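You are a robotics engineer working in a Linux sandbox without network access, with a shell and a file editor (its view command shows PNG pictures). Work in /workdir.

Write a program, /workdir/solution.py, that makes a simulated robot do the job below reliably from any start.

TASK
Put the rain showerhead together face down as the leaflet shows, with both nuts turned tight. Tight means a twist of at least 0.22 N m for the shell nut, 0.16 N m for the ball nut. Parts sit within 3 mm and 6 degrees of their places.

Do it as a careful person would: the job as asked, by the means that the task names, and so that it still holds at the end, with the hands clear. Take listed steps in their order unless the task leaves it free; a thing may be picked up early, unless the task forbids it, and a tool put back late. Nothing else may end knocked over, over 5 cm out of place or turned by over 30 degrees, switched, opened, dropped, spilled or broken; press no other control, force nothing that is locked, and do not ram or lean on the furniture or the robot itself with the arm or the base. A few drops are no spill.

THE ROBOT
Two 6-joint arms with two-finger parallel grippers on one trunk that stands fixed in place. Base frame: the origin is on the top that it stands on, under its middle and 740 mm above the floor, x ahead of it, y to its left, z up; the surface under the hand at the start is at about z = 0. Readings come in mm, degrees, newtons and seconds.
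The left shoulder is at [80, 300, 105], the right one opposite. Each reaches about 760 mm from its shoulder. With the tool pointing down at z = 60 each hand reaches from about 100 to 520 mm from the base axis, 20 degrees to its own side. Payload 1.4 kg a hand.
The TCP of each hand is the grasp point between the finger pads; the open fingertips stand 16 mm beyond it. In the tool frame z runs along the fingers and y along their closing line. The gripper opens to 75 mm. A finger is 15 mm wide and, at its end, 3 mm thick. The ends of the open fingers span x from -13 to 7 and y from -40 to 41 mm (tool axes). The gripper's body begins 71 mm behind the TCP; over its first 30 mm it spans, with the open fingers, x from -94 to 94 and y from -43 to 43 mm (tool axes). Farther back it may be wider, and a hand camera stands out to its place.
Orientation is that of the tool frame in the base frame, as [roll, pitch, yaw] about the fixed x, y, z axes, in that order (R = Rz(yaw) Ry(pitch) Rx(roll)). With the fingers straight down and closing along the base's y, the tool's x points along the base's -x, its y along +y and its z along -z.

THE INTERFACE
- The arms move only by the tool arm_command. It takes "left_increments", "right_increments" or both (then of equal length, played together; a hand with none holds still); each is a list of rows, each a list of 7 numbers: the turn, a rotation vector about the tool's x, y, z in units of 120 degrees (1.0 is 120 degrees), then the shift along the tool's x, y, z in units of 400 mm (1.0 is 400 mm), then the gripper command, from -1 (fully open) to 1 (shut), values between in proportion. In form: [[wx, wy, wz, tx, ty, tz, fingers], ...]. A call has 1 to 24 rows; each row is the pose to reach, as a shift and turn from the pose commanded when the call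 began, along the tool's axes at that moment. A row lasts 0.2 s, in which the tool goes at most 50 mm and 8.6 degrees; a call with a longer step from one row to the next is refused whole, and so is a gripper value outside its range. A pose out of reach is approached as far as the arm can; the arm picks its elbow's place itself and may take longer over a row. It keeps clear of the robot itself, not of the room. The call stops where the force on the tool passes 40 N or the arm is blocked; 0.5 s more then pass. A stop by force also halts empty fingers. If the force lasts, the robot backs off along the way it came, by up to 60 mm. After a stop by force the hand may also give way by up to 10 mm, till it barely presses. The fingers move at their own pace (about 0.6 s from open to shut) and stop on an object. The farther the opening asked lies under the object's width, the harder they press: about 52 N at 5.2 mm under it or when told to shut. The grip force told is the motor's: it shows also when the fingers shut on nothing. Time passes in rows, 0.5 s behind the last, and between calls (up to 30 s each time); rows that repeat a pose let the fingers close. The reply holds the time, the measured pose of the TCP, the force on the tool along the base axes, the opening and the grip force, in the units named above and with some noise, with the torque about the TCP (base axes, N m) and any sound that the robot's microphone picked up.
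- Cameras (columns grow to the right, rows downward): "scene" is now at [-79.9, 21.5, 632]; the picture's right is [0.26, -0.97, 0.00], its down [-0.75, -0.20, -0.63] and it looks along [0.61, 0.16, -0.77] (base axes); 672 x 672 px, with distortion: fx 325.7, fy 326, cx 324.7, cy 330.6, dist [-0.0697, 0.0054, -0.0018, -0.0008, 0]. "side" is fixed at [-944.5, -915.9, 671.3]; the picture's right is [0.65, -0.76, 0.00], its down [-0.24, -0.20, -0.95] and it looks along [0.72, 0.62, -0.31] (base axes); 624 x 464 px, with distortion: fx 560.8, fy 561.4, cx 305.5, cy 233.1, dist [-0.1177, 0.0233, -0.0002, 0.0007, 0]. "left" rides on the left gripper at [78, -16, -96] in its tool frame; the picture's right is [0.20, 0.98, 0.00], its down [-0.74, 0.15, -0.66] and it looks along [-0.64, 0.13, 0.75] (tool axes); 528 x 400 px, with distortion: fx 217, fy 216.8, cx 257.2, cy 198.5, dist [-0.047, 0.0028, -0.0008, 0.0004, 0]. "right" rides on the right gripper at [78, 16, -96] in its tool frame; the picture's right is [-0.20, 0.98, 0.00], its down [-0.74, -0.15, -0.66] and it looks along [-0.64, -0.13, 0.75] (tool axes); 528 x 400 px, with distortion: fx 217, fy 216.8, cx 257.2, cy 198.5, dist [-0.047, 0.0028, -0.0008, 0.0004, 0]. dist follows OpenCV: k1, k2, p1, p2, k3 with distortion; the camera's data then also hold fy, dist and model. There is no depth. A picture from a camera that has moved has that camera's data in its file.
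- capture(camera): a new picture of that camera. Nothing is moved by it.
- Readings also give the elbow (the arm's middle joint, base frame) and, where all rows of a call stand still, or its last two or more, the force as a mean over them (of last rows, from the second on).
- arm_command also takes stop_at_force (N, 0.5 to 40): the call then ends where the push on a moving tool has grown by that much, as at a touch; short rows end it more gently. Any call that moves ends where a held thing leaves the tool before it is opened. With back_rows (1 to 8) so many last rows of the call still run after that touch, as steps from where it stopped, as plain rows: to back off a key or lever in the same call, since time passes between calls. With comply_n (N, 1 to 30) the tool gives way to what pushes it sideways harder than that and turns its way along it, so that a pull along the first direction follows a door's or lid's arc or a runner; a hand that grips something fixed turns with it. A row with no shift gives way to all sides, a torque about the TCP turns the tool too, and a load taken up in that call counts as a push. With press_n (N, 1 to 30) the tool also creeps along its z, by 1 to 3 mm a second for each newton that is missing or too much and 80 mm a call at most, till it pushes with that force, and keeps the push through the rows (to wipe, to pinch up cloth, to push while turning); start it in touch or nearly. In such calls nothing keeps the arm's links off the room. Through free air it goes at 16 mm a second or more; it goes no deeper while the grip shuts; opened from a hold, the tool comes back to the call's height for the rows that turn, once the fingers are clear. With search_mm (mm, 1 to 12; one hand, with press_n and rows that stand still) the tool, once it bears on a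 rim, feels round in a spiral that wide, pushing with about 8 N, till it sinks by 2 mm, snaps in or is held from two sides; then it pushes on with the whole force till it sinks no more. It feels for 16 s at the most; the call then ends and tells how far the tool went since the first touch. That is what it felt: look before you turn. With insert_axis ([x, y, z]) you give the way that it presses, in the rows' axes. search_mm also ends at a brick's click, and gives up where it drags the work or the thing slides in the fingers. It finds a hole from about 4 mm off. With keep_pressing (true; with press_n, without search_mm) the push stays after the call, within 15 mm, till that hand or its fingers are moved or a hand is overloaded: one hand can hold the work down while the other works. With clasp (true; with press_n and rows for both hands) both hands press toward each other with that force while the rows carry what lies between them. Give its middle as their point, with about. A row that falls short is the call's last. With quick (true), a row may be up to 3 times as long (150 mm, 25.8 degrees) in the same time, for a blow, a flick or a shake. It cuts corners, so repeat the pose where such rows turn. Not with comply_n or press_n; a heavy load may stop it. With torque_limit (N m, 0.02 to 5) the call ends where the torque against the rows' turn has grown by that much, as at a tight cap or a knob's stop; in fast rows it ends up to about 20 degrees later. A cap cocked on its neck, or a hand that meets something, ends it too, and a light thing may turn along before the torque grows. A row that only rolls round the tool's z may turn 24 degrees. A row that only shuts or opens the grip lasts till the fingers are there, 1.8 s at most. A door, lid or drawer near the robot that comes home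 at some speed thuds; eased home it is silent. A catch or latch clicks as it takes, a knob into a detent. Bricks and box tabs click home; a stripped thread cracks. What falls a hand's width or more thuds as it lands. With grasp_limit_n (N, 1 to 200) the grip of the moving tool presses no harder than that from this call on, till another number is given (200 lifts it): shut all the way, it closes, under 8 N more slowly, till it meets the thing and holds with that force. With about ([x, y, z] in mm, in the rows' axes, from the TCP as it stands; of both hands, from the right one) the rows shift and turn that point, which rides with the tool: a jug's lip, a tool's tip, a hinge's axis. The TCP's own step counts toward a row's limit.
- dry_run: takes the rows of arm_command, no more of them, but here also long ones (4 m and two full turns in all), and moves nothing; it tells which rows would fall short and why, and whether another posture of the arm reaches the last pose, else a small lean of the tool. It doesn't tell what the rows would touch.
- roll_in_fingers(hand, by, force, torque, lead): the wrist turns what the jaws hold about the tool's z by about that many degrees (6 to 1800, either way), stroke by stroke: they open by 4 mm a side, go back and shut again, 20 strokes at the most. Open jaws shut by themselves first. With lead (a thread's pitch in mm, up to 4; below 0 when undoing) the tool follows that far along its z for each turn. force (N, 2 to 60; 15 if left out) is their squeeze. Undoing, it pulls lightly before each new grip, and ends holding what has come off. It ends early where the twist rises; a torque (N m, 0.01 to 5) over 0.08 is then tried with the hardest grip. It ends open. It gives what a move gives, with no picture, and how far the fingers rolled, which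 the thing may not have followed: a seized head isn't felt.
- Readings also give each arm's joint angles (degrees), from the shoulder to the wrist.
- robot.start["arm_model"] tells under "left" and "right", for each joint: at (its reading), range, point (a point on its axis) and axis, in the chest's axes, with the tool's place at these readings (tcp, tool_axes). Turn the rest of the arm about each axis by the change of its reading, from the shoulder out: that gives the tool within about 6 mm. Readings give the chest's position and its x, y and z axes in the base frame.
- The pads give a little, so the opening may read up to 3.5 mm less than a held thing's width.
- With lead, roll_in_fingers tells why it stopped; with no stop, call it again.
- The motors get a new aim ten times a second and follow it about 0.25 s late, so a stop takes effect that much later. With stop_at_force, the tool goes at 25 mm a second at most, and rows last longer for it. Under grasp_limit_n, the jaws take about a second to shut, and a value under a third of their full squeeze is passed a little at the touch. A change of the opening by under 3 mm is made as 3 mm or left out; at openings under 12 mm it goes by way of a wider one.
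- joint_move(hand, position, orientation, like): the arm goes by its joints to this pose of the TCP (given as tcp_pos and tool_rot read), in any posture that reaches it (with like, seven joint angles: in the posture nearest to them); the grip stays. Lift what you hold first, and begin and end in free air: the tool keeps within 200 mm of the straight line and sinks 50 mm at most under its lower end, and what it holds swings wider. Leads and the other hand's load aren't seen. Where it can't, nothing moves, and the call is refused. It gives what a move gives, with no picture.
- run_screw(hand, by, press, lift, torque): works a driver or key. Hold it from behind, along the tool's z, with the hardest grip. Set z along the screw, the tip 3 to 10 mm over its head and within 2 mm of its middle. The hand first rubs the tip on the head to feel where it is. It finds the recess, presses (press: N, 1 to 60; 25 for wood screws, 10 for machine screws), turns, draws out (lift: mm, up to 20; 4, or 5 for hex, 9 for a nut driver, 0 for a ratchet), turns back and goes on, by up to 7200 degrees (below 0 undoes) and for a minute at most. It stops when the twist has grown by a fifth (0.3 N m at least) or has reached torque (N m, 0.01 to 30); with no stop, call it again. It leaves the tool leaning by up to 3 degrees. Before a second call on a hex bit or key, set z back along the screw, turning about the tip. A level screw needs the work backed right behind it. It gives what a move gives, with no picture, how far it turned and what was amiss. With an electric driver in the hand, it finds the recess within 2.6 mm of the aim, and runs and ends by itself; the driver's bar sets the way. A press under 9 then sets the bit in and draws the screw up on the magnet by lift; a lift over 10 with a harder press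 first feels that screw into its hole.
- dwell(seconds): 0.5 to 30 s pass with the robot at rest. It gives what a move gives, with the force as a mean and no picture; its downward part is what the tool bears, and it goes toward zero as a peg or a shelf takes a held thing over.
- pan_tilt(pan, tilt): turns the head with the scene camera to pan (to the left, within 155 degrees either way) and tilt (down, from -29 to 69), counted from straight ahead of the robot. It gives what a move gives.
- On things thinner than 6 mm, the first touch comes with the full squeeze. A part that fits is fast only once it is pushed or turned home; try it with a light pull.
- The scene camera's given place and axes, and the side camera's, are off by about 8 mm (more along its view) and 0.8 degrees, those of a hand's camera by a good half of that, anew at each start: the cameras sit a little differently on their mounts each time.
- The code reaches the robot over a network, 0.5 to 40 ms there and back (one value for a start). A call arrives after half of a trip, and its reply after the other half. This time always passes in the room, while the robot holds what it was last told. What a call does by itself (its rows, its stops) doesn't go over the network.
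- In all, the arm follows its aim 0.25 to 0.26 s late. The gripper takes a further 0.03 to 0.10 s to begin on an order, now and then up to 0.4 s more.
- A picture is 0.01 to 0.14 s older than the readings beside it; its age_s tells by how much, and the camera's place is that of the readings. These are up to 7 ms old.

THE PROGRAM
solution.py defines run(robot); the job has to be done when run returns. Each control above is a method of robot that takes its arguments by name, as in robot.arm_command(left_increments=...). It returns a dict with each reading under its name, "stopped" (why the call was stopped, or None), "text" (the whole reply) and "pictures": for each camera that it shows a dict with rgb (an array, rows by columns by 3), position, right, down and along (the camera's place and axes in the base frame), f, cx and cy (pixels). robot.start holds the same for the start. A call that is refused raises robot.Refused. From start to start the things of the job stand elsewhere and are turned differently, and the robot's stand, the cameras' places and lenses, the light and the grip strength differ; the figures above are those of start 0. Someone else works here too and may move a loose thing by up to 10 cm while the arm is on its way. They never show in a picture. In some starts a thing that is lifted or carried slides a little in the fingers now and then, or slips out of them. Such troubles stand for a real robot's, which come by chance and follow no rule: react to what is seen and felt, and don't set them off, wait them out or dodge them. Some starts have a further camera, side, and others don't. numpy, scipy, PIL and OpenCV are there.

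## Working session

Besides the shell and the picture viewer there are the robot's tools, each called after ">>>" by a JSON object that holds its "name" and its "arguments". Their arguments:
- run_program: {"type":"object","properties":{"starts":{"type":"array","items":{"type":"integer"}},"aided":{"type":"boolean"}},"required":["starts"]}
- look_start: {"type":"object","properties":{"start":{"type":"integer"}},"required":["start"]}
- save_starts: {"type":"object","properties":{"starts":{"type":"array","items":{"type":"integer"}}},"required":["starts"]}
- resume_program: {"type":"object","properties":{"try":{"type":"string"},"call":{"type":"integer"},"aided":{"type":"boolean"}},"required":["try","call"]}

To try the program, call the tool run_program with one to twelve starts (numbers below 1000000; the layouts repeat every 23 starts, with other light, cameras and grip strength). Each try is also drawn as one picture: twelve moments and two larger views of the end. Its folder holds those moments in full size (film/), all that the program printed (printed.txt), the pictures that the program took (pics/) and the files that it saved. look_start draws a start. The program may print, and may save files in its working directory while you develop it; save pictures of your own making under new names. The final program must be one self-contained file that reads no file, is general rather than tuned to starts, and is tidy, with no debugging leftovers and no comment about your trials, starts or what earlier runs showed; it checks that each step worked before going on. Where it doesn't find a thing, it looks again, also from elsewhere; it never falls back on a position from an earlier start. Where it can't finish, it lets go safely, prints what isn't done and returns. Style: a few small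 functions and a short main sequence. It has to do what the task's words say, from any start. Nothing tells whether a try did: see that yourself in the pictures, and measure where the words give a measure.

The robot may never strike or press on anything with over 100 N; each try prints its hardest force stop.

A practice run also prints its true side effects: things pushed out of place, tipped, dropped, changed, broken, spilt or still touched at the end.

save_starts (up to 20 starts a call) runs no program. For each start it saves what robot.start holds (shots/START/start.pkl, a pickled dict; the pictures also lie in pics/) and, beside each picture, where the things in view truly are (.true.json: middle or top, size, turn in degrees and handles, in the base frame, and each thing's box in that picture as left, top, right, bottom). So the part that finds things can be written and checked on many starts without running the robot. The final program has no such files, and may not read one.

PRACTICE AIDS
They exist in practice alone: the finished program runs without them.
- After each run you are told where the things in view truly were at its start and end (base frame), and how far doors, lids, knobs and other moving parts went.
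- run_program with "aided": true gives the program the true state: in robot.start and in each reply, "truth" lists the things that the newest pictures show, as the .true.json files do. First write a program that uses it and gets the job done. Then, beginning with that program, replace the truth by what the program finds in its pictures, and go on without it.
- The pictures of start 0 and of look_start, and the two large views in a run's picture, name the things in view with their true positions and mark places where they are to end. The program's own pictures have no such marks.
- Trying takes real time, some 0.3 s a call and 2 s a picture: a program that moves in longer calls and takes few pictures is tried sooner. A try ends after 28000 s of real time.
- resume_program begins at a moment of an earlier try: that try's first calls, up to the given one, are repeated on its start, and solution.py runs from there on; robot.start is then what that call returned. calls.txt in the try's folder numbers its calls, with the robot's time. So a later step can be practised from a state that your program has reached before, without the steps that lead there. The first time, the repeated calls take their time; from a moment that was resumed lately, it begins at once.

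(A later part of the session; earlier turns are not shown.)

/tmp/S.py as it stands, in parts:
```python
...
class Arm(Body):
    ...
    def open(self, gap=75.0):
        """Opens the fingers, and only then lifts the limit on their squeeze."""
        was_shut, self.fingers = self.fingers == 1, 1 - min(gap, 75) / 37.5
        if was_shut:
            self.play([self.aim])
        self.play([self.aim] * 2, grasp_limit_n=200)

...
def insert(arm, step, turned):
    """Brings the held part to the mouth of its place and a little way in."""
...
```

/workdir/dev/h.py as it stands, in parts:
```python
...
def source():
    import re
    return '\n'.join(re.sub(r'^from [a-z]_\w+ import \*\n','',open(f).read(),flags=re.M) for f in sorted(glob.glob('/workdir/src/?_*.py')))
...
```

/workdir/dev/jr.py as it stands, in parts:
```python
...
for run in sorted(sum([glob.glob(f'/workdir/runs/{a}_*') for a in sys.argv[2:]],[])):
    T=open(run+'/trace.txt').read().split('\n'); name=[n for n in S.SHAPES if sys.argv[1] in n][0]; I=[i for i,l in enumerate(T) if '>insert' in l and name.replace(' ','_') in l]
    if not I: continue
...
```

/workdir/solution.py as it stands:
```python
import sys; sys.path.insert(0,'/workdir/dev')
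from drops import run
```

```bash
cd /workdir; cat src/h_assembly.py
```

```text
from g_handling import *

# ---------------------------------------------------------------- assembly

# The height of a part's underside where it meets its place, where it is let go and where it is home,
# the part that it is centred on there, how far from the axis that is, and a nut's torque.
Step = namedtuple("Step", "name mouth release seat host beside torque", defaults=("face plate", 0, 0))
STEPS = [
    Step("jet ring", 76, 6.5, 3),
    *[Step("nozzle pad", 9, 3, 3, beside=48)] * 6,
    Step("spreader disc", 75, 11.5, 11.5),
    Step("stem seal", 76, 74, 26),
    Step("back shell", 55.5, 13.5, 13.5),
    Step("shell nut", 76, 54.5, 48.5, torque=0.22),
    Step("flow limiter", 76, 68, 68),
    Step("ball seat", 80, 76, 76, "flow limiter"),
    Step("ball joint", 86, 82, 82, "ball seat"),
    Step("ball nut", 121, 72, 67, "ball joint", torque=0.16),
    Step("inlet strainer", 121, 113, 113, "ball joint"),
]


def place_at(world, step, turned, height):
    """The pose of a step's part with its underside at that height."""
    T = world.plate.pose() @ upright(UP * height, turned) @ pose([step.beside, 0, 0])
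    host = next(part for part in world.parts if part.name == step.host)
    if host is not world.plate and height > step.mouth - 30:
        T[:2, 3] = apply(host.pose(), UP * host.shape.height)[:2]
    return T


def free_turns(world, step):
    if step.beside:
        taken = [bearing(part.T[:3, 3]) for part in world.done if part.name == step.name]
        return [turned for turned in range(0, 360, 60) if all(abs(wrap(turned - other)) > 30 for other in taken)]
    return range(0, 360, SHAPES[step.name].period or 20)


def placing_cost(arm, part, held, step, turned):
    """How awkward it is to bring a part, held like this, to its place. Beside the stem, hand and view have to clear it."""
    world, costs = arm.world, []
    view = [(30, 6 * arm.inward, -20, 14), (50, 10 * arm.inward, -50, 10)]
    balls = np.vstack([gripper_balls(12, arm.inward), gripper_balls(26, arm.inward), view])
    for height in (step.mouth + 15, step.seat):
        T = place_at(world, step, turned, height) @ inverse(held)
        centres = apply(inverse(world.plate.pose()) @ T, balls[:, :3])
        overlap = np.maximum(balls[:, 3] + 5 - np.maximum(norm(centres[:, :2]) - 13, centres[:, 2] - 76), 0) * bool(step.beside)
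        costs.append(awkwardness(arm, T, 30, [part, *world.assembly()]) + 15 * overlap[:-2].max() + 2 * overlap[-2:].max())
    return max(costs)


def best_turn(arm, part, held, step):
    """The cost and the turn on the plate at which a part, held like this, is best brought to its place."""
    return min((placing_cost(arm, part, held, step, turned), turned) for turned in free_turns(arm.world, step))


def fetch(part, step):
    """Takes the part in a grasp that suits its place, by way of a handier spot if need be; gives the arm."""
    for limit in (75, 100, 130):
        grasp = choose_grasp(part, (15, 25, 0, 35, -10), lambda arm, held: best_turn(arm, part, held, step)[0])
        if grasp.cost < limit:
            return pick(part, grasp)
        put_aside(part)
    raise Trouble(f"there is no way to hold the {part.name}")


def watch(helper, height):
    """Points the idle hand's camera, past its open fingers, at the work and at what the other hand holds to it."""
    world, held = helper.world, other_arm(helper).load
    centre = world.plate.position() * [1, 1, 0]
    points = apply(held.pose(), held.shape.points) if held else circle(22, height)[:, :3] + centre

    def view(distance, direction):
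        eye = centre - heading(direction * helper.inward) * distance + UP * (128 + 0.4 * height)
        T = pointing(eye, (direction - 36) * helper.inward, 38) @ pose(-helper.camera.T[:3, 3])
        cramped = 10 * max(25 - helper.room(helper.joints_to(T), 75), 0) + awkwardness(helper, T, 75)
        return distance + cramped - 200 * world.in_sight(points, eye).mean(), T

    helper.fingers = -1.0
    helper.travel(min((view(*each) for each in product(range(220, 381, 20), (70, 85, 100, 115))), key=lambda each: each[0])[1])


def look_at_work(arm, distance=0.3):
    """Looks with both hands at the work, which may have shifted about that far, and at what is held to it."""
    world, held = arm.world, [arm.load] * bool(arm.load)
    jostled(world, distance)
    seen = arm.look(world.plate, *world.done)
    if held:
        check_load(arm)
    if not set(seen + other_arm(arm).look(world.plate, *world.done, *held)) - set(held):
        if distance > 5:
            jostled(world, 35)
            raise Trouble("the work is not where it was")
        look_at_work(arm, 8)


def insert(arm, step, turned):
    """Brings the held part to the mouth of its place and a little way in."""
    world, part = arm.world, arm.load
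    depth, hover = min(step.mouth - step.release, 7), 6 if step.beside else 4
    enough = max(0.4 * depth, 1.15)
    for attempt in range(7):
        if attempt and arm.gap < 20 and overhang(arm) < enough:
            raise Trouble(f"the {part.name} sits too high in the fingers")
        if placing_cost(arm, part, part.T, step, turned) > 140:
            raise Trouble(f"the {part.name} has turned in the fingers")
        arm.poise(*holding(arm, place_at(world, step, turned, step.mouth)), hover, 3)
        look_at_work(arm)
        aside = pose(heading(144 * attempt) * 0.8 * (attempt > 1))
        T, point = holding(arm, aside @ place_at(world, step, turned, step.mouth))
        arm.poise(T, point, hover, 0.25)
        felt = -arm.dip(T, point, beyond=depth + 2)
        if felt < 0.6 * depth:
            felt = -arm.press(T, point, 6)
        part.loosen([0.3, 0.3, 0.5, 1.5, 1.5, 1])
        look_at_work(arm, 0.7)
        T = part.seen_from(world.plate)[0]
        if felt > enough and step.mouth - T[2, 3] > 0.6 * depth - 1.2 and tilt(T) < 8:
            return
    raise Trouble(f"the {part.name} would not go in")


def slide_home(arm, step, turned):
    """Takes the held part down to where it is let go."""
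    def at(height):
        return holding(arm, place_at(arm.world, step, turned, height))

    if arm.height_over(*at(step.release)) > 18:
        arm.straight(at(step.release + 11)[0], 8, free=False)
        look_at_work(arm, 1.5)
    for force in (7, 11, 15):
        if arm.height_over(*at(step.release)) > 1:
            arm.straight(at(step.release)[0], 5, free=False)
        if arm.press(*at(step.release), force) < 1.5:
            return
        arm.load.loosen([0.3, 0.3, 0.5, 1, 1, 1])
        look_at_work(arm, 1.5)


def nearest_place(step, T, height):
    """Counted from the plate: the step's place that is nearest to T, at that height."""
    turned = bearing(T[:3, 0])
    return upright(UP * height, turned - wrap(turned, 60)) @ pose([step.beside, 0, 0])


def misfit(part, step):
    """How far the part is beside its place, how far over its seat and how far askew."""
    T = part.seen_from(part.world.plate)[0]
    place = nearest_place(step, T, step.seat)
    return norm((T - place)[:2, 3]), (T - place)[2, 3], norm(difference(place, T)[3:]) if part.shape.period else tilt(T)


def has_entered(part, step):
    beside, above, _ = misfit(part, step)
    return part.known and beside < 3.5 and tilt(part.pose()) < 15 and above < step.mouth - step.seat - (step.name != "stem seal")


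def is_home(part, step):
    beside, above, askew = misfit(part, step)
    return part.known and beside < 3 and abs(above) < 2.2 and askew < 5.5


def is_stuck(part, step):
    """Whether a part has stopped short of its seat, or of the height from which it is pushed or screwed there."""
    if step.torque or step.name == "stem seal":
        return misfit(part, step)[1] > step.release - step.seat + 2.2
    return not is_home(part, step)


def resting_places(world, step):
    """Counted from the plate: where a step's part may be, at home or stuck on its way, level or cocked."""
    shape, turns = SHAPES[step.name], free_turns(world, step) if step.beside else [0]
    for height, turned in product(np.arange(step.seat, step.mouth + 2, 3), turns):
        level = nearest_place(step, upright(0, turned), height)
        yield level
        for angle, count, lowest in ((9, 4, step.seat + 5), (24, 8, max(step.mouth - 9, step.seat + 5))):
            for k in range(count if height > lowest and not shape.period else 0):
                yield level @ pose(shape.middle, turn(heading(360 * k / count) * angle)) @ pose(-shape.middle)


def find_in_place(part, step):
    """Looks in the hands' newest pictures for the part: where it was let go, at its place and on the way there."""
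    world = part.world

    def fits(T):
        sigmas = np.array([0.6, 0.6, 0.8, 1.5, 1.5, 16 if part.shape.period == 60 else 1.5])
        part.reset(T, sigmas * (1 + tilt(T) / 12), world.plate)
        return [(arm, found) for arm in world.arms for found in [world.match(arm.picture, arm.camera, part)] if found]

    def merit(T):
        finds = [found for _, found in fits(T)]
        agreeing = sum(found.good * (found.agreement - found.surprise / 150) * len(found.marks) for found in finds)
        return agreeing / (10 + sum(len(found.marks) for found in finds)) - tilt(T) / 250

    places = [*resting_places(world, step), *[part.T] * (part.known and part.parent is world.plate)]
    part.known = True
    best = max(places, key=merit)
    if merit(best) < 0.43:
        part.forget()
        raise Trouble(f"the {part.name} is not at its place")
    for arm, found in fits(best):
        if found.good:
            world.learn(part, arm.camera, found.T, found.information, found.tug)


def inspect(arm, part, step):
    """Backs off from a part on the plate and sees where it has come to rest."""
    arm.rise(part.position()[2] + part.shape.height + 35)
    look_at_work(arm, 1.5)
    find_in_place(part, step)


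def put_on(part, step):
    world = part.world
    arm = fetch(part, step)
    turned = best_turn(arm, part, part.T, step)[1]
    arm.travel(holding(arm, place_at(world, step, turned, max(step.mouth + 15, 30 if step.beside else 90)))[0])
    watch(other_arm(arm), step.mouth)
    world.plate.loosen([0, 0, 0, 0, 0, 12 * (len(world.done) < 2)])
    look_at_work(arm, 1)
    insert(arm, step, turned)
    if step.mouth - step.release > 2:
        slide_home(arm, step, turned)
    let_go(arm, world.plate)
    inspect(arm, part, step)


def ease_home(part, step):
    """Takes hold again of a part that has stuck on its way, and brings it down."""
    grasp = choose_grasp(part, (15, 25, 0), lambda arm, held: 0)
    if not grasp.arm:
        raise Trouble(f"the {part.name} is out of reach")
    arm = take_hold(part, grasp)
    watch(other_arm(arm), step.mouth)
    look_at_work(arm, 1.5)
    slide_home(arm, step, bearing(nearest_place(step, part.seen_from(part.world.plate)[0], 0)[:3, 0]))
    let_go(arm, part.world.plate)
    inspect(arm, part, step)


def over_stem(arm, twist, height):
    """The tool pose that points straight down the stem, with the fingertips at that height."""
    centre = arm.world.plate.position() * [1, 1, 0]
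    return pointing(centre + UP * height, bearing(centre - arm.base) + twist) @ pose(-TIP)


def come_over_stem(world, gap, twist, height):
    """Brings the nearer hand over the stem, with the fingers that far apart, and gives it."""
    arm = min(world.arms, key=lambda arm: norm((arm.position() - world.plate.position())[:2]))
    rest(other_arm(arm))
    arm.rise(height + 15)
    arm.fingers = 1 - gap / 37.5
    arm.travel(over_stem(arm, twist, height))
    return arm


def push_seal(seal, step):
    """Pushes the tight seal down the stem with a fingertip on either side."""
    arm = come_over_stem(seal.world, 29, 0, 95)
    watch(other_arm(arm), step.mouth)
    for force in (22, 30):
        look_at_work(arm, 1)
        arm.poise(over_stem(arm, 0, seal.T[2, 3] + 8), TIP, 5, 0.5)
        T = over_stem(arm, 0, step.seat + 8)
        arm.straight(T, 5, free=False)
        left = arm.press(T, TIP, force)
        seal.reset(pose(UP * (step.seat + max(left, 0))), [0.3, 0.3, 2, 3, 3, 0], seal.parent)
        if left < 1:
            break
    arm.open(50)
    inspect(arm, seal, step)


def turning(arm, twist, height):
    """The joint angles on the way round the stem to that twist."""
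    start = wrap(bearing(-arm.pose()[:3, 0]) - bearing(arm.world.plate.position() - arm.base))
    return [arm.joints_to(over_stem(arm, each, height)) for each in np.linspace(start, twist, int(abs(twist - start) / 10) + 2)]


def wring(arm, twist, height, force):
    """Turns the hand round the stem while it presses down; gives the torque that it meets."""
    path = turning(arm, twist, height)
    arm.bear_down(path, force)
    return (path[-1] - arm.q)[5] * STIFFNESS[5] - WRIST_DRAG


def screw(nut, step):
    """Turns the nut home and tight, stroke by stroke. Pressed on the table, the work holds against it."""
    world, grip, torques = nut.world, GRIPS[nut.name], [0]
    arm = come_over_stem(world, grip.width + grip.play, 0, step.mouth + 10)
    for force in [12] * 9 + [20] * 3:
        arm.follow(turning(arm, 100, max(nut.T[2, 3] + grip.height + 7, apply(arm.pose(), TIP)[2])))
        jostled(world, 2.5)
        if not arm.look(nut, *world.done):
            raise Trouble(f"the {nut.name} is out of sight")
        close_on(arm, nut, bearing(world.plate.position() - arm.base) + 100, 0)
        for twist in (35, -30, -100):
            if min(torques[-2:]) < step.torque:
                torques.append(wring(arm, twist, nut.T[2, 3] + grip.height, force))
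        arm.relax()
        arm.open(grip.width + grip.play)
        nut.reset(pose(UP * max(nut.T[2, 3] - 0.7, step.seat)), [0.2, 0.2, 0.7, 0.5, 0.5, 0], world.plate)
        if min(torques[-2:]) >= step.torque:
            arm.rise(step.mouth + 30)
            arm.follow(turning(arm, 0, step.mouth + 15))
            watch(other_arm(arm), step.mouth)
            jostled(world, 5)
            return inspect(arm, nut, step)
    raise Trouble(f"the {nut.name} does not get tight")


def next_part(world, step):
    return min((part for part in world.parts if part.name == step.name and part not in world.done),
               key=lambda part: (not part.known, norm(part.position() - WORK_SPOT)))


def fit(part, step):
    world = part.world
    if not part.known:
        raise Trouble(f"the {part.name} is nowhere to be seen")
    if not has_entered(part, step):
        put_on(part, step)
    elif is_stuck(part, step):
        ease_home(part, step)
    if has_entered(part, step) and not is_stuck(part, step):
        if part.name == "stem seal":
            push_seal(part, step)
        elif step.torque:
            screw(part, step)
    if not is_home(part, step):
        raise Trouble(f"the {part.name} does not sit right")
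    seat = upright(UP * step.seat, bearing(part.T[:3, 0])) @ pose([step.beside, 0, 0])
    part.assume(world.plate, seat, [0.4, 0.4 + step.beside, 0.3, 0.5, 0.5, ANY])
    world.done.append(part)
    if part.name == "back shell":
        world.plate.shape = face_plate(covered=True)


def set_up(world):
    """Clears the work spot and brings the face plate there."""
    plate = world.plate
    if not plate.known:
        raise Trouble("the face plate is nowhere to be seen")
    if norm(plate.position() - WORK_SPOT) > (55 if world.done else 30) and not any("nut" in part.name for part in world.assembly()):
        for part in world.parts[1:]:
            if not part.parent and norm(part.position() - WORK_SPOT) < 95 + part.shape.radius:
                if not part.known:
                    raise Trouble(f"the {part.name} may still be in the way")
                put_aside(part)
        move(plate, {arm: (0, WORK_SPOT) for arm in world.arms})


def empty_hand(arm, step):
    """Leaves what the hand holds on its place or on the table, and withdraws."""
    world = arm.world
    if arm.load and not grips(arm, arm.load):
        arm.load.forget()
        arm.load = None
    if arm.load and arm.load.name == step.name and has_entered(arm.load, step):
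        let_go(arm, world.plate)
    if not arm.load:
        arm.open(arm.gap + 12)
    arm.rise(160 if norm((arm.position() - world.plate.position())[:2]) < 80 else 70)
    if arm.load:
        set_down(arm, free_spot(arm, arm.load)[1])
    rest(arm)


def empty_hands(world, step):
    """Gives whether both hands are empty and clear. One that can't get away tries again after the other."""
    waiting = sorted(world.arms, key=lambda arm: bool(arm.load))
    for arm in waiting * 3:
        with suppress(Trouble):
            if arm in waiting:
                empty_hand(arm, step)
                waiting.remove(arm)
    return not waiting


def recover(world, step):
    """Empties both hands and finds whatever has gone astray."""
    if not empty_hands(world, step):
        raise Trouble("the hands are not clear")
    if world.done:
        world.head.pan(0)
        world.head.look(max(world.assembly(), key=lambda part: part.shape.radius + min(part.position()[2], 20)))
    scan_from_head(world)
    lost = [part for part in world.assembly() + world.missing() if part.name == step.name and part not in world.done]
    if lost and world.plate.known and norm(world.plate.position() - WORK_SPOT) < 80:
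        for arm in world.arms:
            watch(arm, step.mouth)
        with suppress(Trouble):
            look_at_work(arm, 2)
            find_in_place(lost[0], step)
    search(world)


def carry_out(world, step):
    for attempt in range(7):
        try:
            if attempt:
                recover(world, step)
            if world.table is None:
                survey(world)
            set_up(world)
            fit(next_part(world, step), step)
            return True
        except (Trouble, world.head.robot.Refused) as trouble:
            print(f"{step.name}: {trouble}")
    return False


def run(robot):
    world = World()
    world.head = Head(world, robot)
    world.arms = [Arm(world, robot, hand) for hand in BASES]
    for index, step in enumerate(STEPS):
        if not carry_out(world, step):
            print("Not fitted:", ", ".join(step.name for step in STEPS[index:]))
            break
    if not empty_hands(world, step):
        print("The hands are not clear.")
```

```bash
cd /workdir; cat dev/h.py; cat dev/full.py; cat dev/drops.py; cat dev/rec.py
```

```text
"dev harness: tracing, truth comparison, checkpoints"
import os; os.environ['OMP_NUM_THREADS']=os.environ['OPENBLAS_NUM_THREADS']='1'
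import sys,pickle,time,glob,traceback,types,numpy as np,cv2
sys.path[:0]=['/workdir/dev']
from rec import Rec
cv2.setNumThreads(1)
np.set_printoptions(precision=1,suppress=True,linewidth=200)
def source():
    import re
    return '\n'.join(re.sub(r'^from [a-z]_\w+ import \*\n','',open(f).read(),flags=re.M) for f in sorted(glob.glob('/workdir/src/?_*.py')))
def module(text=None):
    S=types.ModuleType('S'); sys.modules['S']=S; text=text or source(); f=os.path.abspath('S.py') if 'runs' in os.getcwd() else '/tmp/S.py'
    open(f,'w').write(text); exec(compile(text,f,'exec'),S.__dict__); return S
G=types.SimpleNamespace(depth=0,r=None,f=None,clock=0,truth={})
def say(*a):
    print(f'{G.r.n:4d}{G.clock:5.0f} '+' '*G.depth+' '.join(map(short,a)),file=G.f,flush=True)
def short(a):
    if isinstance(a,np.ndarray): return str(a[:3,3] if a.shape==(4,4) else a if a.size<10 else '..')
    if isinstance(a,float): return f'{a:.2f}'
    if hasattr(a,'mouth'): return a.name.replace(' ','_')
    if isinstance(a,(tuple,list)): return '('+','.join(map(short,a[:5]))+')'
    if hasattr(a,'hand'): return a.hand[0].upper()
    if hasattr(a,'name') and isinstance(a.name,str): return a.name.replace(' ','_')
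    return str(a) if isinstance(a,(str,int,bool,type(None),np.bool_,np.integer)) else '.'
def trace(owner,name,before=False,extra=None):
    fn=getattr(owner,name,None)
    if fn is None: return
    def w(*a,**k):
        if before: say('>'+name,*a,*k.values())
        G.depth+=1; n=G.r.n
        try: r=fn(*a,**k)
        except Exception as e:
            G.depth-=1
            if not getattr(e,'told',0): say('!'+name,repr(e)); e.told=1
            raise
        G.depth-=1
        if not before or r is not None or extra: say(name,*([] if before else [*a,*k.values()]),'=',r,f'[{G.r.n-n}]',*(extra(*a,**k) if extra else []))
        return r
    setattr(owner,name,w)
def true(part):
    T=[t for t in G.r.truth or [] if t['name']==part.name]
    if not T: return None
    c=part.pose()[:3]@np.r_[part.shape.middle,1]; return min(T,key=lambda t:np.linalg.norm(c-t['centre']))
def cmp(part):
    t=true(part); c=part.pose()[:3]@np.r_[part.shape.middle,1]; tilt=np.degrees(np.arccos(min(1,part.pose()[2,2])))
    return f"{part.name}: est {c} tilt {tilt:.1f}"+(f" true {np.array(t['centre']).astype(int)} y{t['yaw']:.0f} t{t['tilt']}" if t else '')
def rel(part):
    t,p=true(part),true(part.world.plate)
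    if not(t and p): return 'no truth'
    return f"TRUE r {np.linalg.norm(np.subtract(t['centre'],p['centre'])[:2]):.1f} z {t['foot_top_z']} y{t['yaw']:.0f} t{t['tilt']} plate {p['centre'][:2]} y{p['yaw']:.0f}"
def hook(S,robot):
    r=G.r=Rec(robot); G.f=open('trace.txt','w'); G.S=S
    call=S.Arm.call
    def c(s,control,**k):
        G.reply=rep=call(s,control,**k); G.clock=rep['clock']
        for l in rep['text'].split('\n'):
            if not l.startswith(('left_','right_','clock','chest','head','left joints','right joints','stops so far')): say('TEXT',l)
        return rep
    S.Arm.call=c
    follow=S.Arm.follow
    def fo(s,path,free=True,**k):
        q0,a0=s.q,s.aim; res=follow(s,path,free,**k)
        r.note('move',dict(hand=s.hand,q0=q0,a0=a0,path=np.array(path),aim=s.aim,q=s.q,free=free,load=s.load and s.load.name)); return res
    S.Arm.follow=fo
    match=S.World.match; G.ms=[]
    def m(s,pic,cam,part,*a,**k):
        f=match(s,pic,cam,part,*a,**k)
        if f: G.ms.append((part,f))
        return f
    S.World.match=m
    observe=S.World.observe
    def o(s,pic,cam,parts,*a,**k):
        G.ms=[]; seen=observe(s,pic,cam,parts,*a,**k)
        if parts: say('look',cam.parent if hasattr(cam.parent,'hand') else 'S',*[f"{'' if p in seen else '#'}{p.name.split()[0][:2]}{p.name.split()[1][:4]}:{f.agreement:.2f}/{f.surprise:.0f}"+(f'/c{f.colour:.1f}' if f.colour<.8 else '') for p,f in G.ms])
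        r.note('seen',[(p.name,p in seen,f.T,f.marks.astype(np.float32),f.agreement) for p,f in G.ms]); return seen
    S.World.observe=o
    trace(S.Arm,'poise',extra=lambda s,T,p,*a,**k:[s.wrist_correction(T,p)[1]])
    trace(S.Arm,'dip',extra=lambda s,T,p,*a,**k:[s.wrist_correction(T,p)[1],np.array(G.reply[s.hand+'_wrist_force']),cmp(s.load) if s.load else ''])
    trace(S.Arm,'press',extra=lambda s,T,p,*a,**k:[s.wrist_correction(T,p)[1],cmp(s.load) if s.load else ''])
    trace(S.Arm,'shut',extra=lambda s,f:[s.gap,G.reply[s.hand+'_gripper_force']])
    trace(S.Arm,'travel',extra=lambda s,T:[s.position()-T[:3,3]])
    for n in 'take_hold ease_home set_down insert slide_home push_seal fit screw move survey search drag_nearer recover inspect'.split(): trace(S,n,True)
    for n in 'choose_grasp'.split(): trace(S,n)
    trace(S,'find_in_place',extra=lambda p,s:[S.misfit(p,s),rel(p)])
    trace(S,'wring',extra=lambda a,*_:['Mz',G.reply[a.hand+'_moment'][2],'tip',S.apply(a.pose(),S.TIP),a.gap,rel(a.world.assembly()[-1])])
    cl=S.check_load
    def ck(arm):
        G.ms=[]; T=arm.load.T; cl(arm); say('load',*[f"{'' if f.good else '#'}{f.agreement:.2f}/{f.surprise:.0f}/{len(f.marks)}" for p,f in G.ms],S.difference(T,arm.load.T))
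        r.note('seen',[(p.name,f.good,f.T,f.marks.astype(np.float32),f.agreement) for p,f in G.ms[-1:]])
    S.check_load=ck
    forget=S.Part.forget
    def fg(p):
        if sys._getframe(1).f_code.co_name in('sight','find_in_place'): say('FORGET',cmp(p)); checkpoint(p.world,'dump',True)
        forget(p)
    S.Part.forget=fg
    trace(S,'watch',extra=lambda a,h:[a.camera.position()-a.world.plate.position()])
    disc=S.discover
    def d(eye,*a,**k):
        m=eye.world.missing(); disc(eye,*a,**k); r.note('cam',eye.camera.pose())
        for p in m:
            if p.known: say('FOUND',cmp(p))
    S.discover=d
    return r
def checkpoint(world,tag='',pics=False):
    class P(pickle.Pickler):
        def persistent_id(s,o): return 'robot' if o is G.r else 'none' if isinstance(o,G.S.Picture) and not pics else ('shape',[k for k,v in G.S.SHAPES.items() if v is o][0]) if isinstance(o,G.S.Shape) and any(v is o for v in G.S.SHAPES.values()) else None
    P(open(f'{"dump" if pics else "ck"}_{G.r.n}.pkl','wb')).dump(world); say('CHECKPOINT',G.r.n,tag)
def restore(f):
    class U(pickle.Unpickler):
        def persistent_load(s,i): return G.r if i=='robot' else None if i=='none' else sys.modules['S'].SHAPES[i[1]]
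    if G.r: G.r.n=int(f.split('_')[-1][:-4])
    return U(open(f,'rb')).load()
def aided_world(S,r):
    w=S.World(); arms=[S.Arm(w,r,h) for h in S.BASES]; T=list(r.truth)
    def more():
        for t in r.truth:
            if not any(u['name']==t['name'] and (t['name']!='nozzle pad' or S.norm(np.subtract(u['centre'],t['centre']))<40) for u in T): T.append(t)
    for a in arms: a.set_aim(a.q-[0,4,0,0,0,0]); S.calibrate_mount(a); more()
    for a in arms: S.rest(a); a.look(); more()
    for t in T:
        p=S.Part(w,t['name']); p.known=True; w.parts.append(p); p.reset(S.upright(np.array(t['centre'])*[1,1,0],t['yaw']),[1,1,.1,.05,.05,2])
        if t['name']=='face plate': w.plate=p
    for a in arms:
        for az,tw,lean,rad in ((40,-40,5,230),(25,50,20,260),(-15,20,0,230),(10,-50,20,280)):
            a.travel(S.pointing(a.base+S.heading(az*a.inward)*rad+S.UP*140,(az+tw)*a.inward,lean))
            a.look(*sorted([p for p in w.parts if S.norm(p.position()-a.camera.position())<480],key=lambda p:(p.shape.colour in(None,'black'),S.norm(p.position()-a.camera.position()))))
        S.rest(a); say(a,a.errors[0],a.parent.T[:3,3]-a.base)
    return w
def refresh(part):
    t=[t for t in G.r.truth if t['name']==part.name]
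    if t and np.linalg.norm(np.subtract(t[0]['centre'][:2],part.position()[:2]))>15: part.reset(G.S.upright(np.array(t[0]['centre'])*[1,1,0],t[0]['yaw']),[1,1,.1,.05,.05,2]); say('refreshed',part)
"whole job with tracing; dev/ck.txt names a checkpoint to go on from"
from h import *
S=module()
def run(robot):
    r=hook(S,robot); ck=open('/workdir/dev/ck.txt').read().strip(); co=S.carry_out; t0=time.time()
    def c(w,step):
        G.w=w; checkpoint(w,step.name); return co(w,step)
    S.carry_out=c
    try:
        if ck:
            ck,*n=ck.split(); w=restore('/workdir/runs/'+ck)
            for step in S.STEPS[len(w.done):][:int(n[0]) if n else 99]:
                if not c(w,step): break
        else: S.run(r)
        r.pan_tilt(pan=0,tilt=60); r.capture(camera='scene')
    except Exception: say(traceback.format_exc())
    for p in G.w.parts[1:] if hasattr(G,'w') else []: say('END',p,p in G.w.done,rel(p))
    say('TIME real',time.time()-t0,'cpu',time.process_time())
"practice: lets parts fall on the way to the plate and takes pictures of how they lie"
from h import *
S=module(); globals().update({k:v for k,v in vars(S).items() if k[0]!='_' and k!='run'})
def drop(w,name,rng):
    step=next(s for s in STEPS if s.name==name); part=next_part(w,step)
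    arm=S.fetch(part,step); turned=best_turn(arm,part,part.T,step)[1]
    rows=arm.rows; follow=arm.follow; st=dict(k=0,at=999)
    def fo(path,*a,**k):
        far=[i for i,q in enumerate(path) if norm((arm.pose_at(q)[:3,3]-WORK_SPOT)[:2])>60]
        st.update(k=0,at=rng.integers(1,max(far,default=3)+2)); arm.rows=ro; return follow(path,*a,**k)
    def ro(aims):
        d=rows(aims)
        for row in d[arm.hand+'_increments']:
            st['k']+=1
            if st['k']>st['at']: row[6]=arm.fingers=1-(GRIPS[name].width+4)/37.5
        return d
    arm.follow=fo
    try: arm.travel(holding(arm,place_at(w,step,turned,max(step.mouth+15,90)).dot(np.eye(4)) if step.host=='face plate' else upright(WORK_SPOT+UP*(step.mouth+15),bearing(w.plate.T[:3,0])+turned))[0])
    except Trouble: pass
    del arm.follow,arm.rows
    arm.open(); arm.load=None; part.forget(); S.empty_hands(w,step)
    return part,step
def run(robot):
    r=hook(S,robot); w=G.w=World(); w.head=Head(w,r); w.arms=[Arm(w,r,h) for h in BASES]; rng=np.random.default_rng(int(os.getcwd().split('start')[-1].split('/')[-1]))
    for i,s in enumerate(STEPS): STEPS[i]=s._replace(host='face plate')
    for k in range(3):
        try:
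            if k: S.recover(w,STEPS[0])
            if w.table is None: S.survey(w)
            set_up(w); break
        except Trouble: pass
    for name in ('ball joint','ball nut','inlet strainer','flow limiter','spreader disc','back shell'):
        try:
            part,step=drop(w,name,rng); r.note('tag',name)
            for pan in (5,45,-35): w.head.pan(pan); w.head.look(*[p for p in w.parts if p.known and p.shape.colour in HUES]); checkpoint(w,'eye S '+name)
            t=true(part); say('LANDED',name,t and str((t['centre'],t['tilt'],t['yaw'])))
            if not t or t['centre'][2]<0: continue
            at=np.array(t['centre'])*[1,1,0]; arm=min(w.arms,key=lambda a:norm(a.base-at))
            part.reset(upright(at+UP*t['foot_top_z'][0]),np.zeros(6)); part.known=True
            g=choose_grasp(part,(15,25,0,35,47),lambda *a:0)
            if g.arm:
                arm=g.arm; arm.fingers=-1.
                hover(arm,grasp_pose(part,g.facing,g.lean)[0],part); arm.look(*landmarks(part)*int(arm.q[2]>55)); checkpoint(w,f'eye {arm.hand} close '+name)
            rest(arm); arm.look(); checkpoint(w,f'eye {arm.hand} rest '+name)
        except Trouble as e:
            say('TROUBLE',str(e)); S.empty_hands(w,STEPS[0]); scan_from_head(w)
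        except Exception: say(traceback.format_exc())
"""dev only: wraps the robot and logs every call"""
import pickle, time
class Rec:
    def __init__(s,robot):
        s._r=robot; s.start=robot.start; s.Refused=robot.Refused; s.n=0; s.truth=robot.start.get('truth')
        s.f=open('calls.pkl','wb'); s.t0=time.time(); s.note('start',s._slim(robot.start))
    def _slim(s,r):
        d={k:v for k,v in r.items() if k!='pictures'}
        d['pictures']={c:{k:v for k,v in p.items() if k!='rgb'} for c,p in r.get('pictures',{}).items()}
        return d
    def note(s,tag,data):
        pickle.dump(dict(n=s.n,name=tag,data=data,t=time.time()-s.t0),s.f); s.f.flush()
    def __getattr__(s,name):
        fn=getattr(s._r,name)
        def call(**kw):
            s.n+=1
            r=fn(**kw)
            if r.get('truth') is not None: s.truth=r['truth']
            s.note(name,dict(args=kw,reply=s._slim(r)))
            for p in r.get('pictures',{}).values(): p['n']=s.n
            return r
        return call
def load(run):
    out=[]
    with open(run+'/calls.pkl','rb') as f:
        while True:
            try: out.append(pickle.load(f))
            except (EOFError,pickle.UnpicklingError): return out
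def pics(run,want=None):
    "pictures with the last readings before them"
    import cv2,glob,os
    files=sorted(glob.glob(run+'/pics/*.png'),key=lambda f:int(os.path.basename(f).split('_')[0])); files=[f for f in files if not os.path.basename(f).startswith('000_')]
    L=load(run); last=L[0]['data']; out=[]; hist=[last]; tag=None; files=files[-sum(e['name']=='capture' for e in L):]
    for e in L[1:]:
        if e['name']=='tag': tag=e['data']
        if not isinstance(e['data'],dict) or 'reply' not in e['data']: continue
        r=e['data']['reply']
        if 'clock' in r: last=r; hist.append(r)
        if e['name']=='capture':
            c=e['data']['args']['camera']; p=dict(r['pictures'][c]); p['n']=e['n']
            f=files[len(out)]; assert c in os.path.basename(f)
            if want is None or want(e['n'],tag,c): p['rgb']=cv2.imread(f)[...,::-1].copy()
            out.append(dict(cam=c,pic=p,read=last,hist=hist[-12:],file=f,truth=r.get('truth'),n=e['n'],tag=tag))
    return out
```

```bash
cd /workdir; grep LANDED runs/049_*/trace.txt | sed 's/runs\///; s/\/trace.txt//' | cut -c1-130 | sort -k3,4 | head -70
```

```text
049_start2: 119  136 LANDED ball joint ([228.0, -94.0, 12.0], 95, 133.0)
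049_start5: 138  160 LANDED ball joint ([365.0, 170.0, 12.0], 95, 68.0)
049_start11: 148  162 LANDED ball joint ([464.0, -85.0, 20.0], 0, 4.0)
049_start2: 149  167 LANDED ball nut None
049_start8: 147  170 LANDED ball joint ([437.0, 215.0, 12.0], 95, 73.0)
049_start1: 151  171 LANDED ball joint ([303.0, 136.0, 12.0], 95, -134.0)
049_start9: 149  177 LANDED ball joint ([449.0, 204.0, 12.0], 95, -160.0)
049_start11: 183  196 LANDED ball nut None
049_start5: 171  197 LANDED ball nut ([325.0, 21.0, 18.0], 90, -142.0)
049_start2: 174  199 LANDED inlet strainer ([451.0, 9.0, 10.0], 90, 131.0)
049_start1: 183  204 LANDED ball nut None
049_start6: 183  205 LANDED ball joint ([324.0, 221.0, 12.0], 95, -80.0)
049_start8: 180  206 LANDED ball nut None
049_start9: 182  213 LANDED ball nut None
049_start11: 223  223 LANDED inlet strainer ([369.0, 221.0, 9.0], 66, -64.0)
049_start1: 208  233 LANDED inlet strainer ([370.0, 179.0, 8.0], 180, -132.0)
049_start4: 204  234 LANDED ball joint ([429.0, 246.0, 12.0], 95, -109.0)
049_start8: 204  234 LANDED inlet strainer ([404.0, 343.0, 9.0], 66, 88.0)
049_start5: 204  238 LANDED inlet strainer ([259.0, 659.0, 9.0], 66, 97.0)
049_start2: 207  239 LANDED flow limiter ([234.0, -409.0, 6.0], 0, 5.0)
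049_start6: 215  239 LANDED ball nut None
049_start9: 206  242 LANDED inlet strainer ([344.0, 77.0, 9.0], 66, 45.0)
049_start11: 260  268 LANDED flow limiter ([374.0, -222.0, 6.0], 180, 57.0)
049_start1: 241  268 LANDED flow limiter ([262.0, -83.0, 6.0], 0, 165.0)
049_start4: 237  270 LANDED ball nut None
049_start6: 240  270 LANDED inlet strainer ([301.0, 445.0, 13.0], 90, 138.0)
049_start8: 237  272 LANDED flow limiter ([284.0, 106.0, 6.0], 180, -28.0)
049_start2: 241  273 LANDED spreader disc ([341.0, 246.0, 25.0], 16, -85.0)
049_start5: 236  273 LANDED flow limiter ([233.0, -152.0, 6.0], 0, -35.0)
049_start9: 239  278 LANDED flow limiter ([216.0, -225.0, 6.0], 0, 104.0)
049_start4: 261  300 LANDED inlet strainer ([289.0, 110.0, 9.0], 66, -40.0)
049_start6: 272  304 LANDED flow limiter ([332.0, -217.0, 9.0], 90, 107.0)
049_start11: 296  306 LANDED spreader disc ([385.0, 155.0, 19.0], 10, -41.0)
049_start1: 277  308 LANDED spreader disc ([350.0, 294.0, 7.0], 0, -109.0)
049_start2: 274  308 LANDED back shell ([336.0, 91.0, 25.0], 6, 161.0)
049_start5: 271  310 LANDED spreader disc ([396.0, 285.0, 12.0], 4, -18.0)
049_start8: 270  310 LANDED spreader disc ([190.0, 441.0, 7.0], 0, -177.0)
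049_start9: 272  316 LANDED spreader disc ([324.0, 480.0, 7.0], 0, 21.0)
049_start4: 296  339 LANDED flow limiter ([230.0, -168.0, 6.0], 0, 14.0)
049_start11: 329  342 LANDED back shell ([391.0, 215.0, 20.0], 2, -69.0)
049_start5: 306  349 LANDED back shell ([343.0, 509.0, 17.0], 0, -94.0)
049_start8: 308  351 LANDED back shell ([392.0, 456.0, 17.0], 0, -20.0)
049_start1: 313  352 LANDED back shell ([571.0, 461.0, 17.0], 0, 133.0)
049_start6: 320  359 LANDED back shell ([327.0, 95.0, 27.0], 7, 100.0)
049_start9: 315  371 LANDED back shell ([378.0, 452.0, 25.0], 5, -173.0)
049_start4: 328  373 LANDED spreader disc ([292.0, 91.0, 16.0], 8, -77.0)
049_start4: 363  413 LANDED back shell ([319.0, 68.0, 29.0], 9, -150.0)
```

```bash
cd /workdir; cat > dev/build.py <<'E'
"writes the self-contained solution.py; with 'full' the traced one"
import sys,re
sys.path.insert(0,'/workdir/dev')
if sys.argv[1:]: text=f"import sys; sys.path.insert(0,'/workdir/dev')\nfrom {sys.argv[1]} import run\n"
else:
    from h import source
    text=source()
open('/workdir/solution.py','w').write(text)
E
python dev/build.py; python -c "import solution; print(solution.run)"; sed -n 140,156p solution.py; (cd /workdir; python dev/fake.py 14 & python dev/fake.py 21 0.01; wait) 2>&1 | tail -5
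```

```text
<function run at 0x7f7863cbc180>
    x, y = (centres[3] - points[3])[:2] * weights[3]
    pitching = [weights[k:] @ (centres[k:, 0] - points[k, 0]) for k in range(3)]
    return np.array([0, *pitching, -y * np.cos(np.radians(q[1:4].sum())), R[:, 2] @ [-y, x, 0]])


def pointing(position, facing, lean=0.0):
    """A tool pose with the fingers down, leaning forward along the bearing that its camera faces."""
    return pose(position, turn([0, 0, facing]) @ turn([0, 180 - lean, 0]))


# ------------------------------------------------------------------ shapes
# A mark is a short piece of something visible: its point, its direction and its look.

EDGE, BRIGHT_LINE, DARK_LINE = 0, 1, 2


def circle(radius, z, look=EDGE, centre=(0, 0, 0), span=360):
spreader disc: the spreader disc is not in the hand
spreader disc: the spreader disc is not in the hand
shell nut: the shell nut is not in the hand
ball nut: the ball nut is not in the hand
21 done 16 1057  863 TIME real 35.64 cpu 35.65
```

>>> {"name": "run_program", "arguments": {"starts": [63,64]}}

```text
start 63: the program ran to its end; ended at 1231 s after 1024 calls; force stops 0; side effects: none; picture: runs/050_start63/film.png
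truly, at the start (base frame, mm): face plate middle [396.0, 81.0, 38.0], turned -76.0 degrees; nozzle pad middle [386.0, -61.0, 10.0], turned -138.0 degrees; nozzle pad middle [199.0, -148.0, 10.0], turned -81.0 degrees; nozzle pad middle [516.0, -52.0, 10.0], turned 120.0 degrees; nozzle pad middle [375.0, 274.0, 10.0], turned 3.0 degrees; nozzle pad middle [212.0, 7.0, 10.0], turned -19.0 degrees; nozzle pad middle [422.0, -166.0, 10.0], turned -167.0 degrees; jet ring middle [518.0, 185.0, 4.0], turned 90.0 degrees; spreader disc middle [168.0, 170.0, 7.0], turned -167.0 degrees; stem seal middle [612.0, -318.0, 4.0], turned 89.0 degrees; back shell middle [275.0, 507.0, 17.0], turned 169.0 degrees; flow limiter middle [426.0, -295.0, 6.0], turned -57.0 degrees; ball seat middle [277.0, -159.0, 5.0], turned -63.0 degrees; ball joint middle [304.0, 237.0, 20.0], turned -53.0 degrees; inlet strainer middle [228.0, 332.0, 8.0], turned -21.0 degrees; shell nut middle [557.0, 84.0, 5.0], turned -38.0 degrees
truly, at the end (base frame, mm): face plate middle [236.0, 8.0, 38.0], turned 80.0 degrees; nozzle pad middle [283.0, 26.0, 13.0], turned 20.0 degrees; nozzle pad middle [245.0, 57.0, 13.0], turned 80.0 degrees; nozzle pad middle [228.0, -41.0, 13.0], turned -99.0 degrees; nozzle pad middle [275.0, -24.0, 13.0], turned -39.0 degrees; nozzle pad middle [190.0, -9.0, 13.0], turned -160.0 degrees; nozzle pad middle [198.0, 40.0, 13.0], turned 141.0 degrees; jet ring middle [236.0, 8.0, 7.0], turned -131.0 degrees; spreader disc middle [236.0, 7.0, 19.0], turned -39.0 degrees; stem seal middle [237.0, 8.0, 30.0], turned -18.0 degrees; back shell middle [237.0, 8.0, 31.0], turned -114.0 degrees; flow limiter middle [236.0, 8.0, 74.0], turned -116.0 degrees; ball seat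 middle [236.0, 8.0, 81.0], turned -136.0 degrees; ball joint middle [237.0, 8.0, 101.0], turned 155.0 degrees; inlet strainer middle [238.0, 8.0, 121.0], turned -128.0 degrees; shell nut middle [236.0, 8.0, 54.0], turned 94.0 degrees
nozzle pad: the nozzle pad is not where it was
ball joint: the ball joint does not sit right

start 64: the program ran to its end; ended at 1292 s after 1042 calls; force stops 0; side effects: none; picture: runs/050_start64/film.png
truly, at the start (base frame, mm): face plate middle [297.0, 252.0, 38.0], turned 179.0 degrees; nozzle pad middle [429.0, -8.0, 10.0], turned -165.0 degrees; nozzle pad middle [247.0, 20.0, 10.0], turned 160.0 degrees; nozzle pad middle [536.0, -122.0, 10.0], turned 158.0 degrees; nozzle pad middle [420.0, -115.0, 10.0], turned 47.0 degrees; nozzle pad middle [461.0, 116.0, 10.0], turned -28.0 degrees; nozzle pad middle [346.0, 7.0, 10.0], turned 79.0 degrees; jet ring middle [386.0, 439.0, 4.0], turned -130.0 degrees; spreader disc middle [117.0, 486.0, 7.0], turned -136.0 degrees; stem seal middle [442.0, 325.0, 4.0], turned -74.0 degrees; back shell middle [440.0, 711.0, 17.0], turned -2.0 degrees; flow limiter middle [539.0, 317.0, 6.0], turned -93.0 degrees; ball seat middle [75.0, 160.0, 5.0], turned -150.0 degrees; ball joint middle [277.0, 461.0, 20.0], turned 157.0 degrees; inlet strainer middle [119.0, 616.0, 8.0], turned -132.0 degrees; shell nut middle [386.0, 565.0, 5.0], turned -9.0 degrees
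truly, at the end (base frame, mm): face plate middle [231.0, 14.0, 38.0], turned -55.0 degrees; nozzle pad middle [251.0, 59.0, 13.0], turned 64.0 degrees; nozzle pad middle [280.0, 18.0, 13.0], turned 5.0 degrees; nozzle pad middle [202.0, 55.0, 13.0], turned 125.0 degrees; nozzle pad middle [210.0, -30.0, 13.0], turned -115.0 degrees; nozzle pad middle [182.0, 9.0, 13.0], turned -176.0 degrees; nozzle pad middle [258.0, -26.0, 13.0], turned -54.0 degrees; jet ring middle [327.0, 502.0, 4.0], turned -128.0 degrees; spreader disc middle [230.0, 13.0, 19.0], turned -55.0 degrees; stem seal middle [231.0, 13.0, 30.0], turned 51.0 degrees; back shell middle [231.0, 14.0, 31.0], turned 72.0 degrees; flow limiter middle [231.0, 14.0, 74.0], turned 102.0 degrees; ball joint middle [231.0, 14.0, 101.0], turned -54.0 degrees; inlet strainer middle [231.0, 15.0, 121.0], turned 87.0 degrees; shell nut middle [231.0, 14.0, 54.0], turned 69.0 degrees; ball nut middle [231.0, 14.0, 83.0], turned 39.0 degrees
jet ring: the jet ring is not where it was
```

```bash
cd /workdir; ls runs/050_start64/; ls runs/050_start64/pics | head -70 | tr '\n' ' '; grep -n capture runs/050_start64/calls.txt | sed -n 30,70p | cut -c1-80
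```

```text
calls.txt
film
film.png
pics
printed.txt
solution.py
000_left.json 000_left.png 000_right.json 000_right.png 000_scene.json 000_scene.png 000_side.json 000_side.png 003_left.json 003_left.png 004_left.json 004_left.png 010_right.json 010_right.png 011_right.json 011_right.png 016_scene.json 016_scene.png 018_scene.json 018_scene.png 020_scene.json 020_scene.png 023_left.json 023_left.png 026_left.json 026_left.png 028_left.json 028_left.png 031_left.json 031_left.png 036_right.json 036_right.png 039_right.json 039_right.png 041_right.json 041_right.png 044_right.json 044_right.png 048_scene.json 048_scene.png 050_scene.json 050_scene.png 052_scene.json 052_scene.png 055_left.json 055_left.png 060_scene.json 060_scene.png 066_right.json 066_right.png 069_right.json 069_right.png 075_right.json 075_right.png 078_right.json 078_right.png 085_right.json 085_right.png 090_right.json 090_right.png 092_right.json 092_right.png 1012_left.json 1012_left.png 101_right.json 101_right.png 1023_left.json 1023_left.png 1034_left.json 1034_left.png 95:95 117.7 s capture
102:102 122.5 s capture
104:104 124.7 s capture
112:112 134.2 s capture
114:114 138.4 s capture
122:122 149.4 s capture
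125:125 154.8 s capture
132:132 162.0 s capture
134:134 163.8 s capture
136:136 166.1 s capture
141:141 171.0 s capture
142:142 171.1 s capture
154:154 182.5 s capture
156:156 184.4 s capture
160:160 189.9 s capture
169:169 198.5 s capture
170:170 198.7 s capture
173:173 201.7 s capture
174:174 201.8 s capture
184:184 213.1 s capture
185:185 213.2 s capture
191:191 219.9 s capture
192:192 219.9 s capture
207:207 231.1 s capture
211:211 236.2 s capture
220:220 247.5 s capture
227:227 256.8 s capture
228:228 256.9 s capture
231:231 259.7 s capture
232:232 259.8 s capture
238:238 266.1 s capture
239:239 266.2 s capture
245:245 272.9 s capture
246:246 273.0 s capture
261:261 282.6 s capture
263:263 284.5 s capture
270:270 293.5 s capture
274:274 301.4 s capture
275:275 301.5 s capture
277:277 303.2 s capture
278:278 303.3 s capture
```

```bash
cd /workdir; ls runs/050_start64/pics/*.png | sed 's/.*\///' | sort -n | sed -n 34,52p | tr '\n' ' '; python - <<'E'
import cv2,glob,numpy as np
fs=[glob.glob(f'/workdir/runs/050_start64/pics/{n}_*.png')[0] for n in (125,134,141,142)]
ims=[cv2.resize(cv2.imread(f),(700,530)) for f in fs]
cv2.imwrite('/workdir/m1.png',np.vstack([np.hstack(ims[:2]),np.hstack(ims[2:])]))
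E
```

```text
110_right.png 118_left.png 120_left.png 130_left.png 132_left.png 142_left.png 145_left.png 153_scene.png 155_scene.png 157_scene.png 162_right.png 163_left.png 176_right.png 178_right.png 183_right.png 192_right.png 194_left.png 197_right.png 198_left.png Traceback (most recent call last):
  File "<stdin>", line 2, in <module>
IndexError: list index out of range
```

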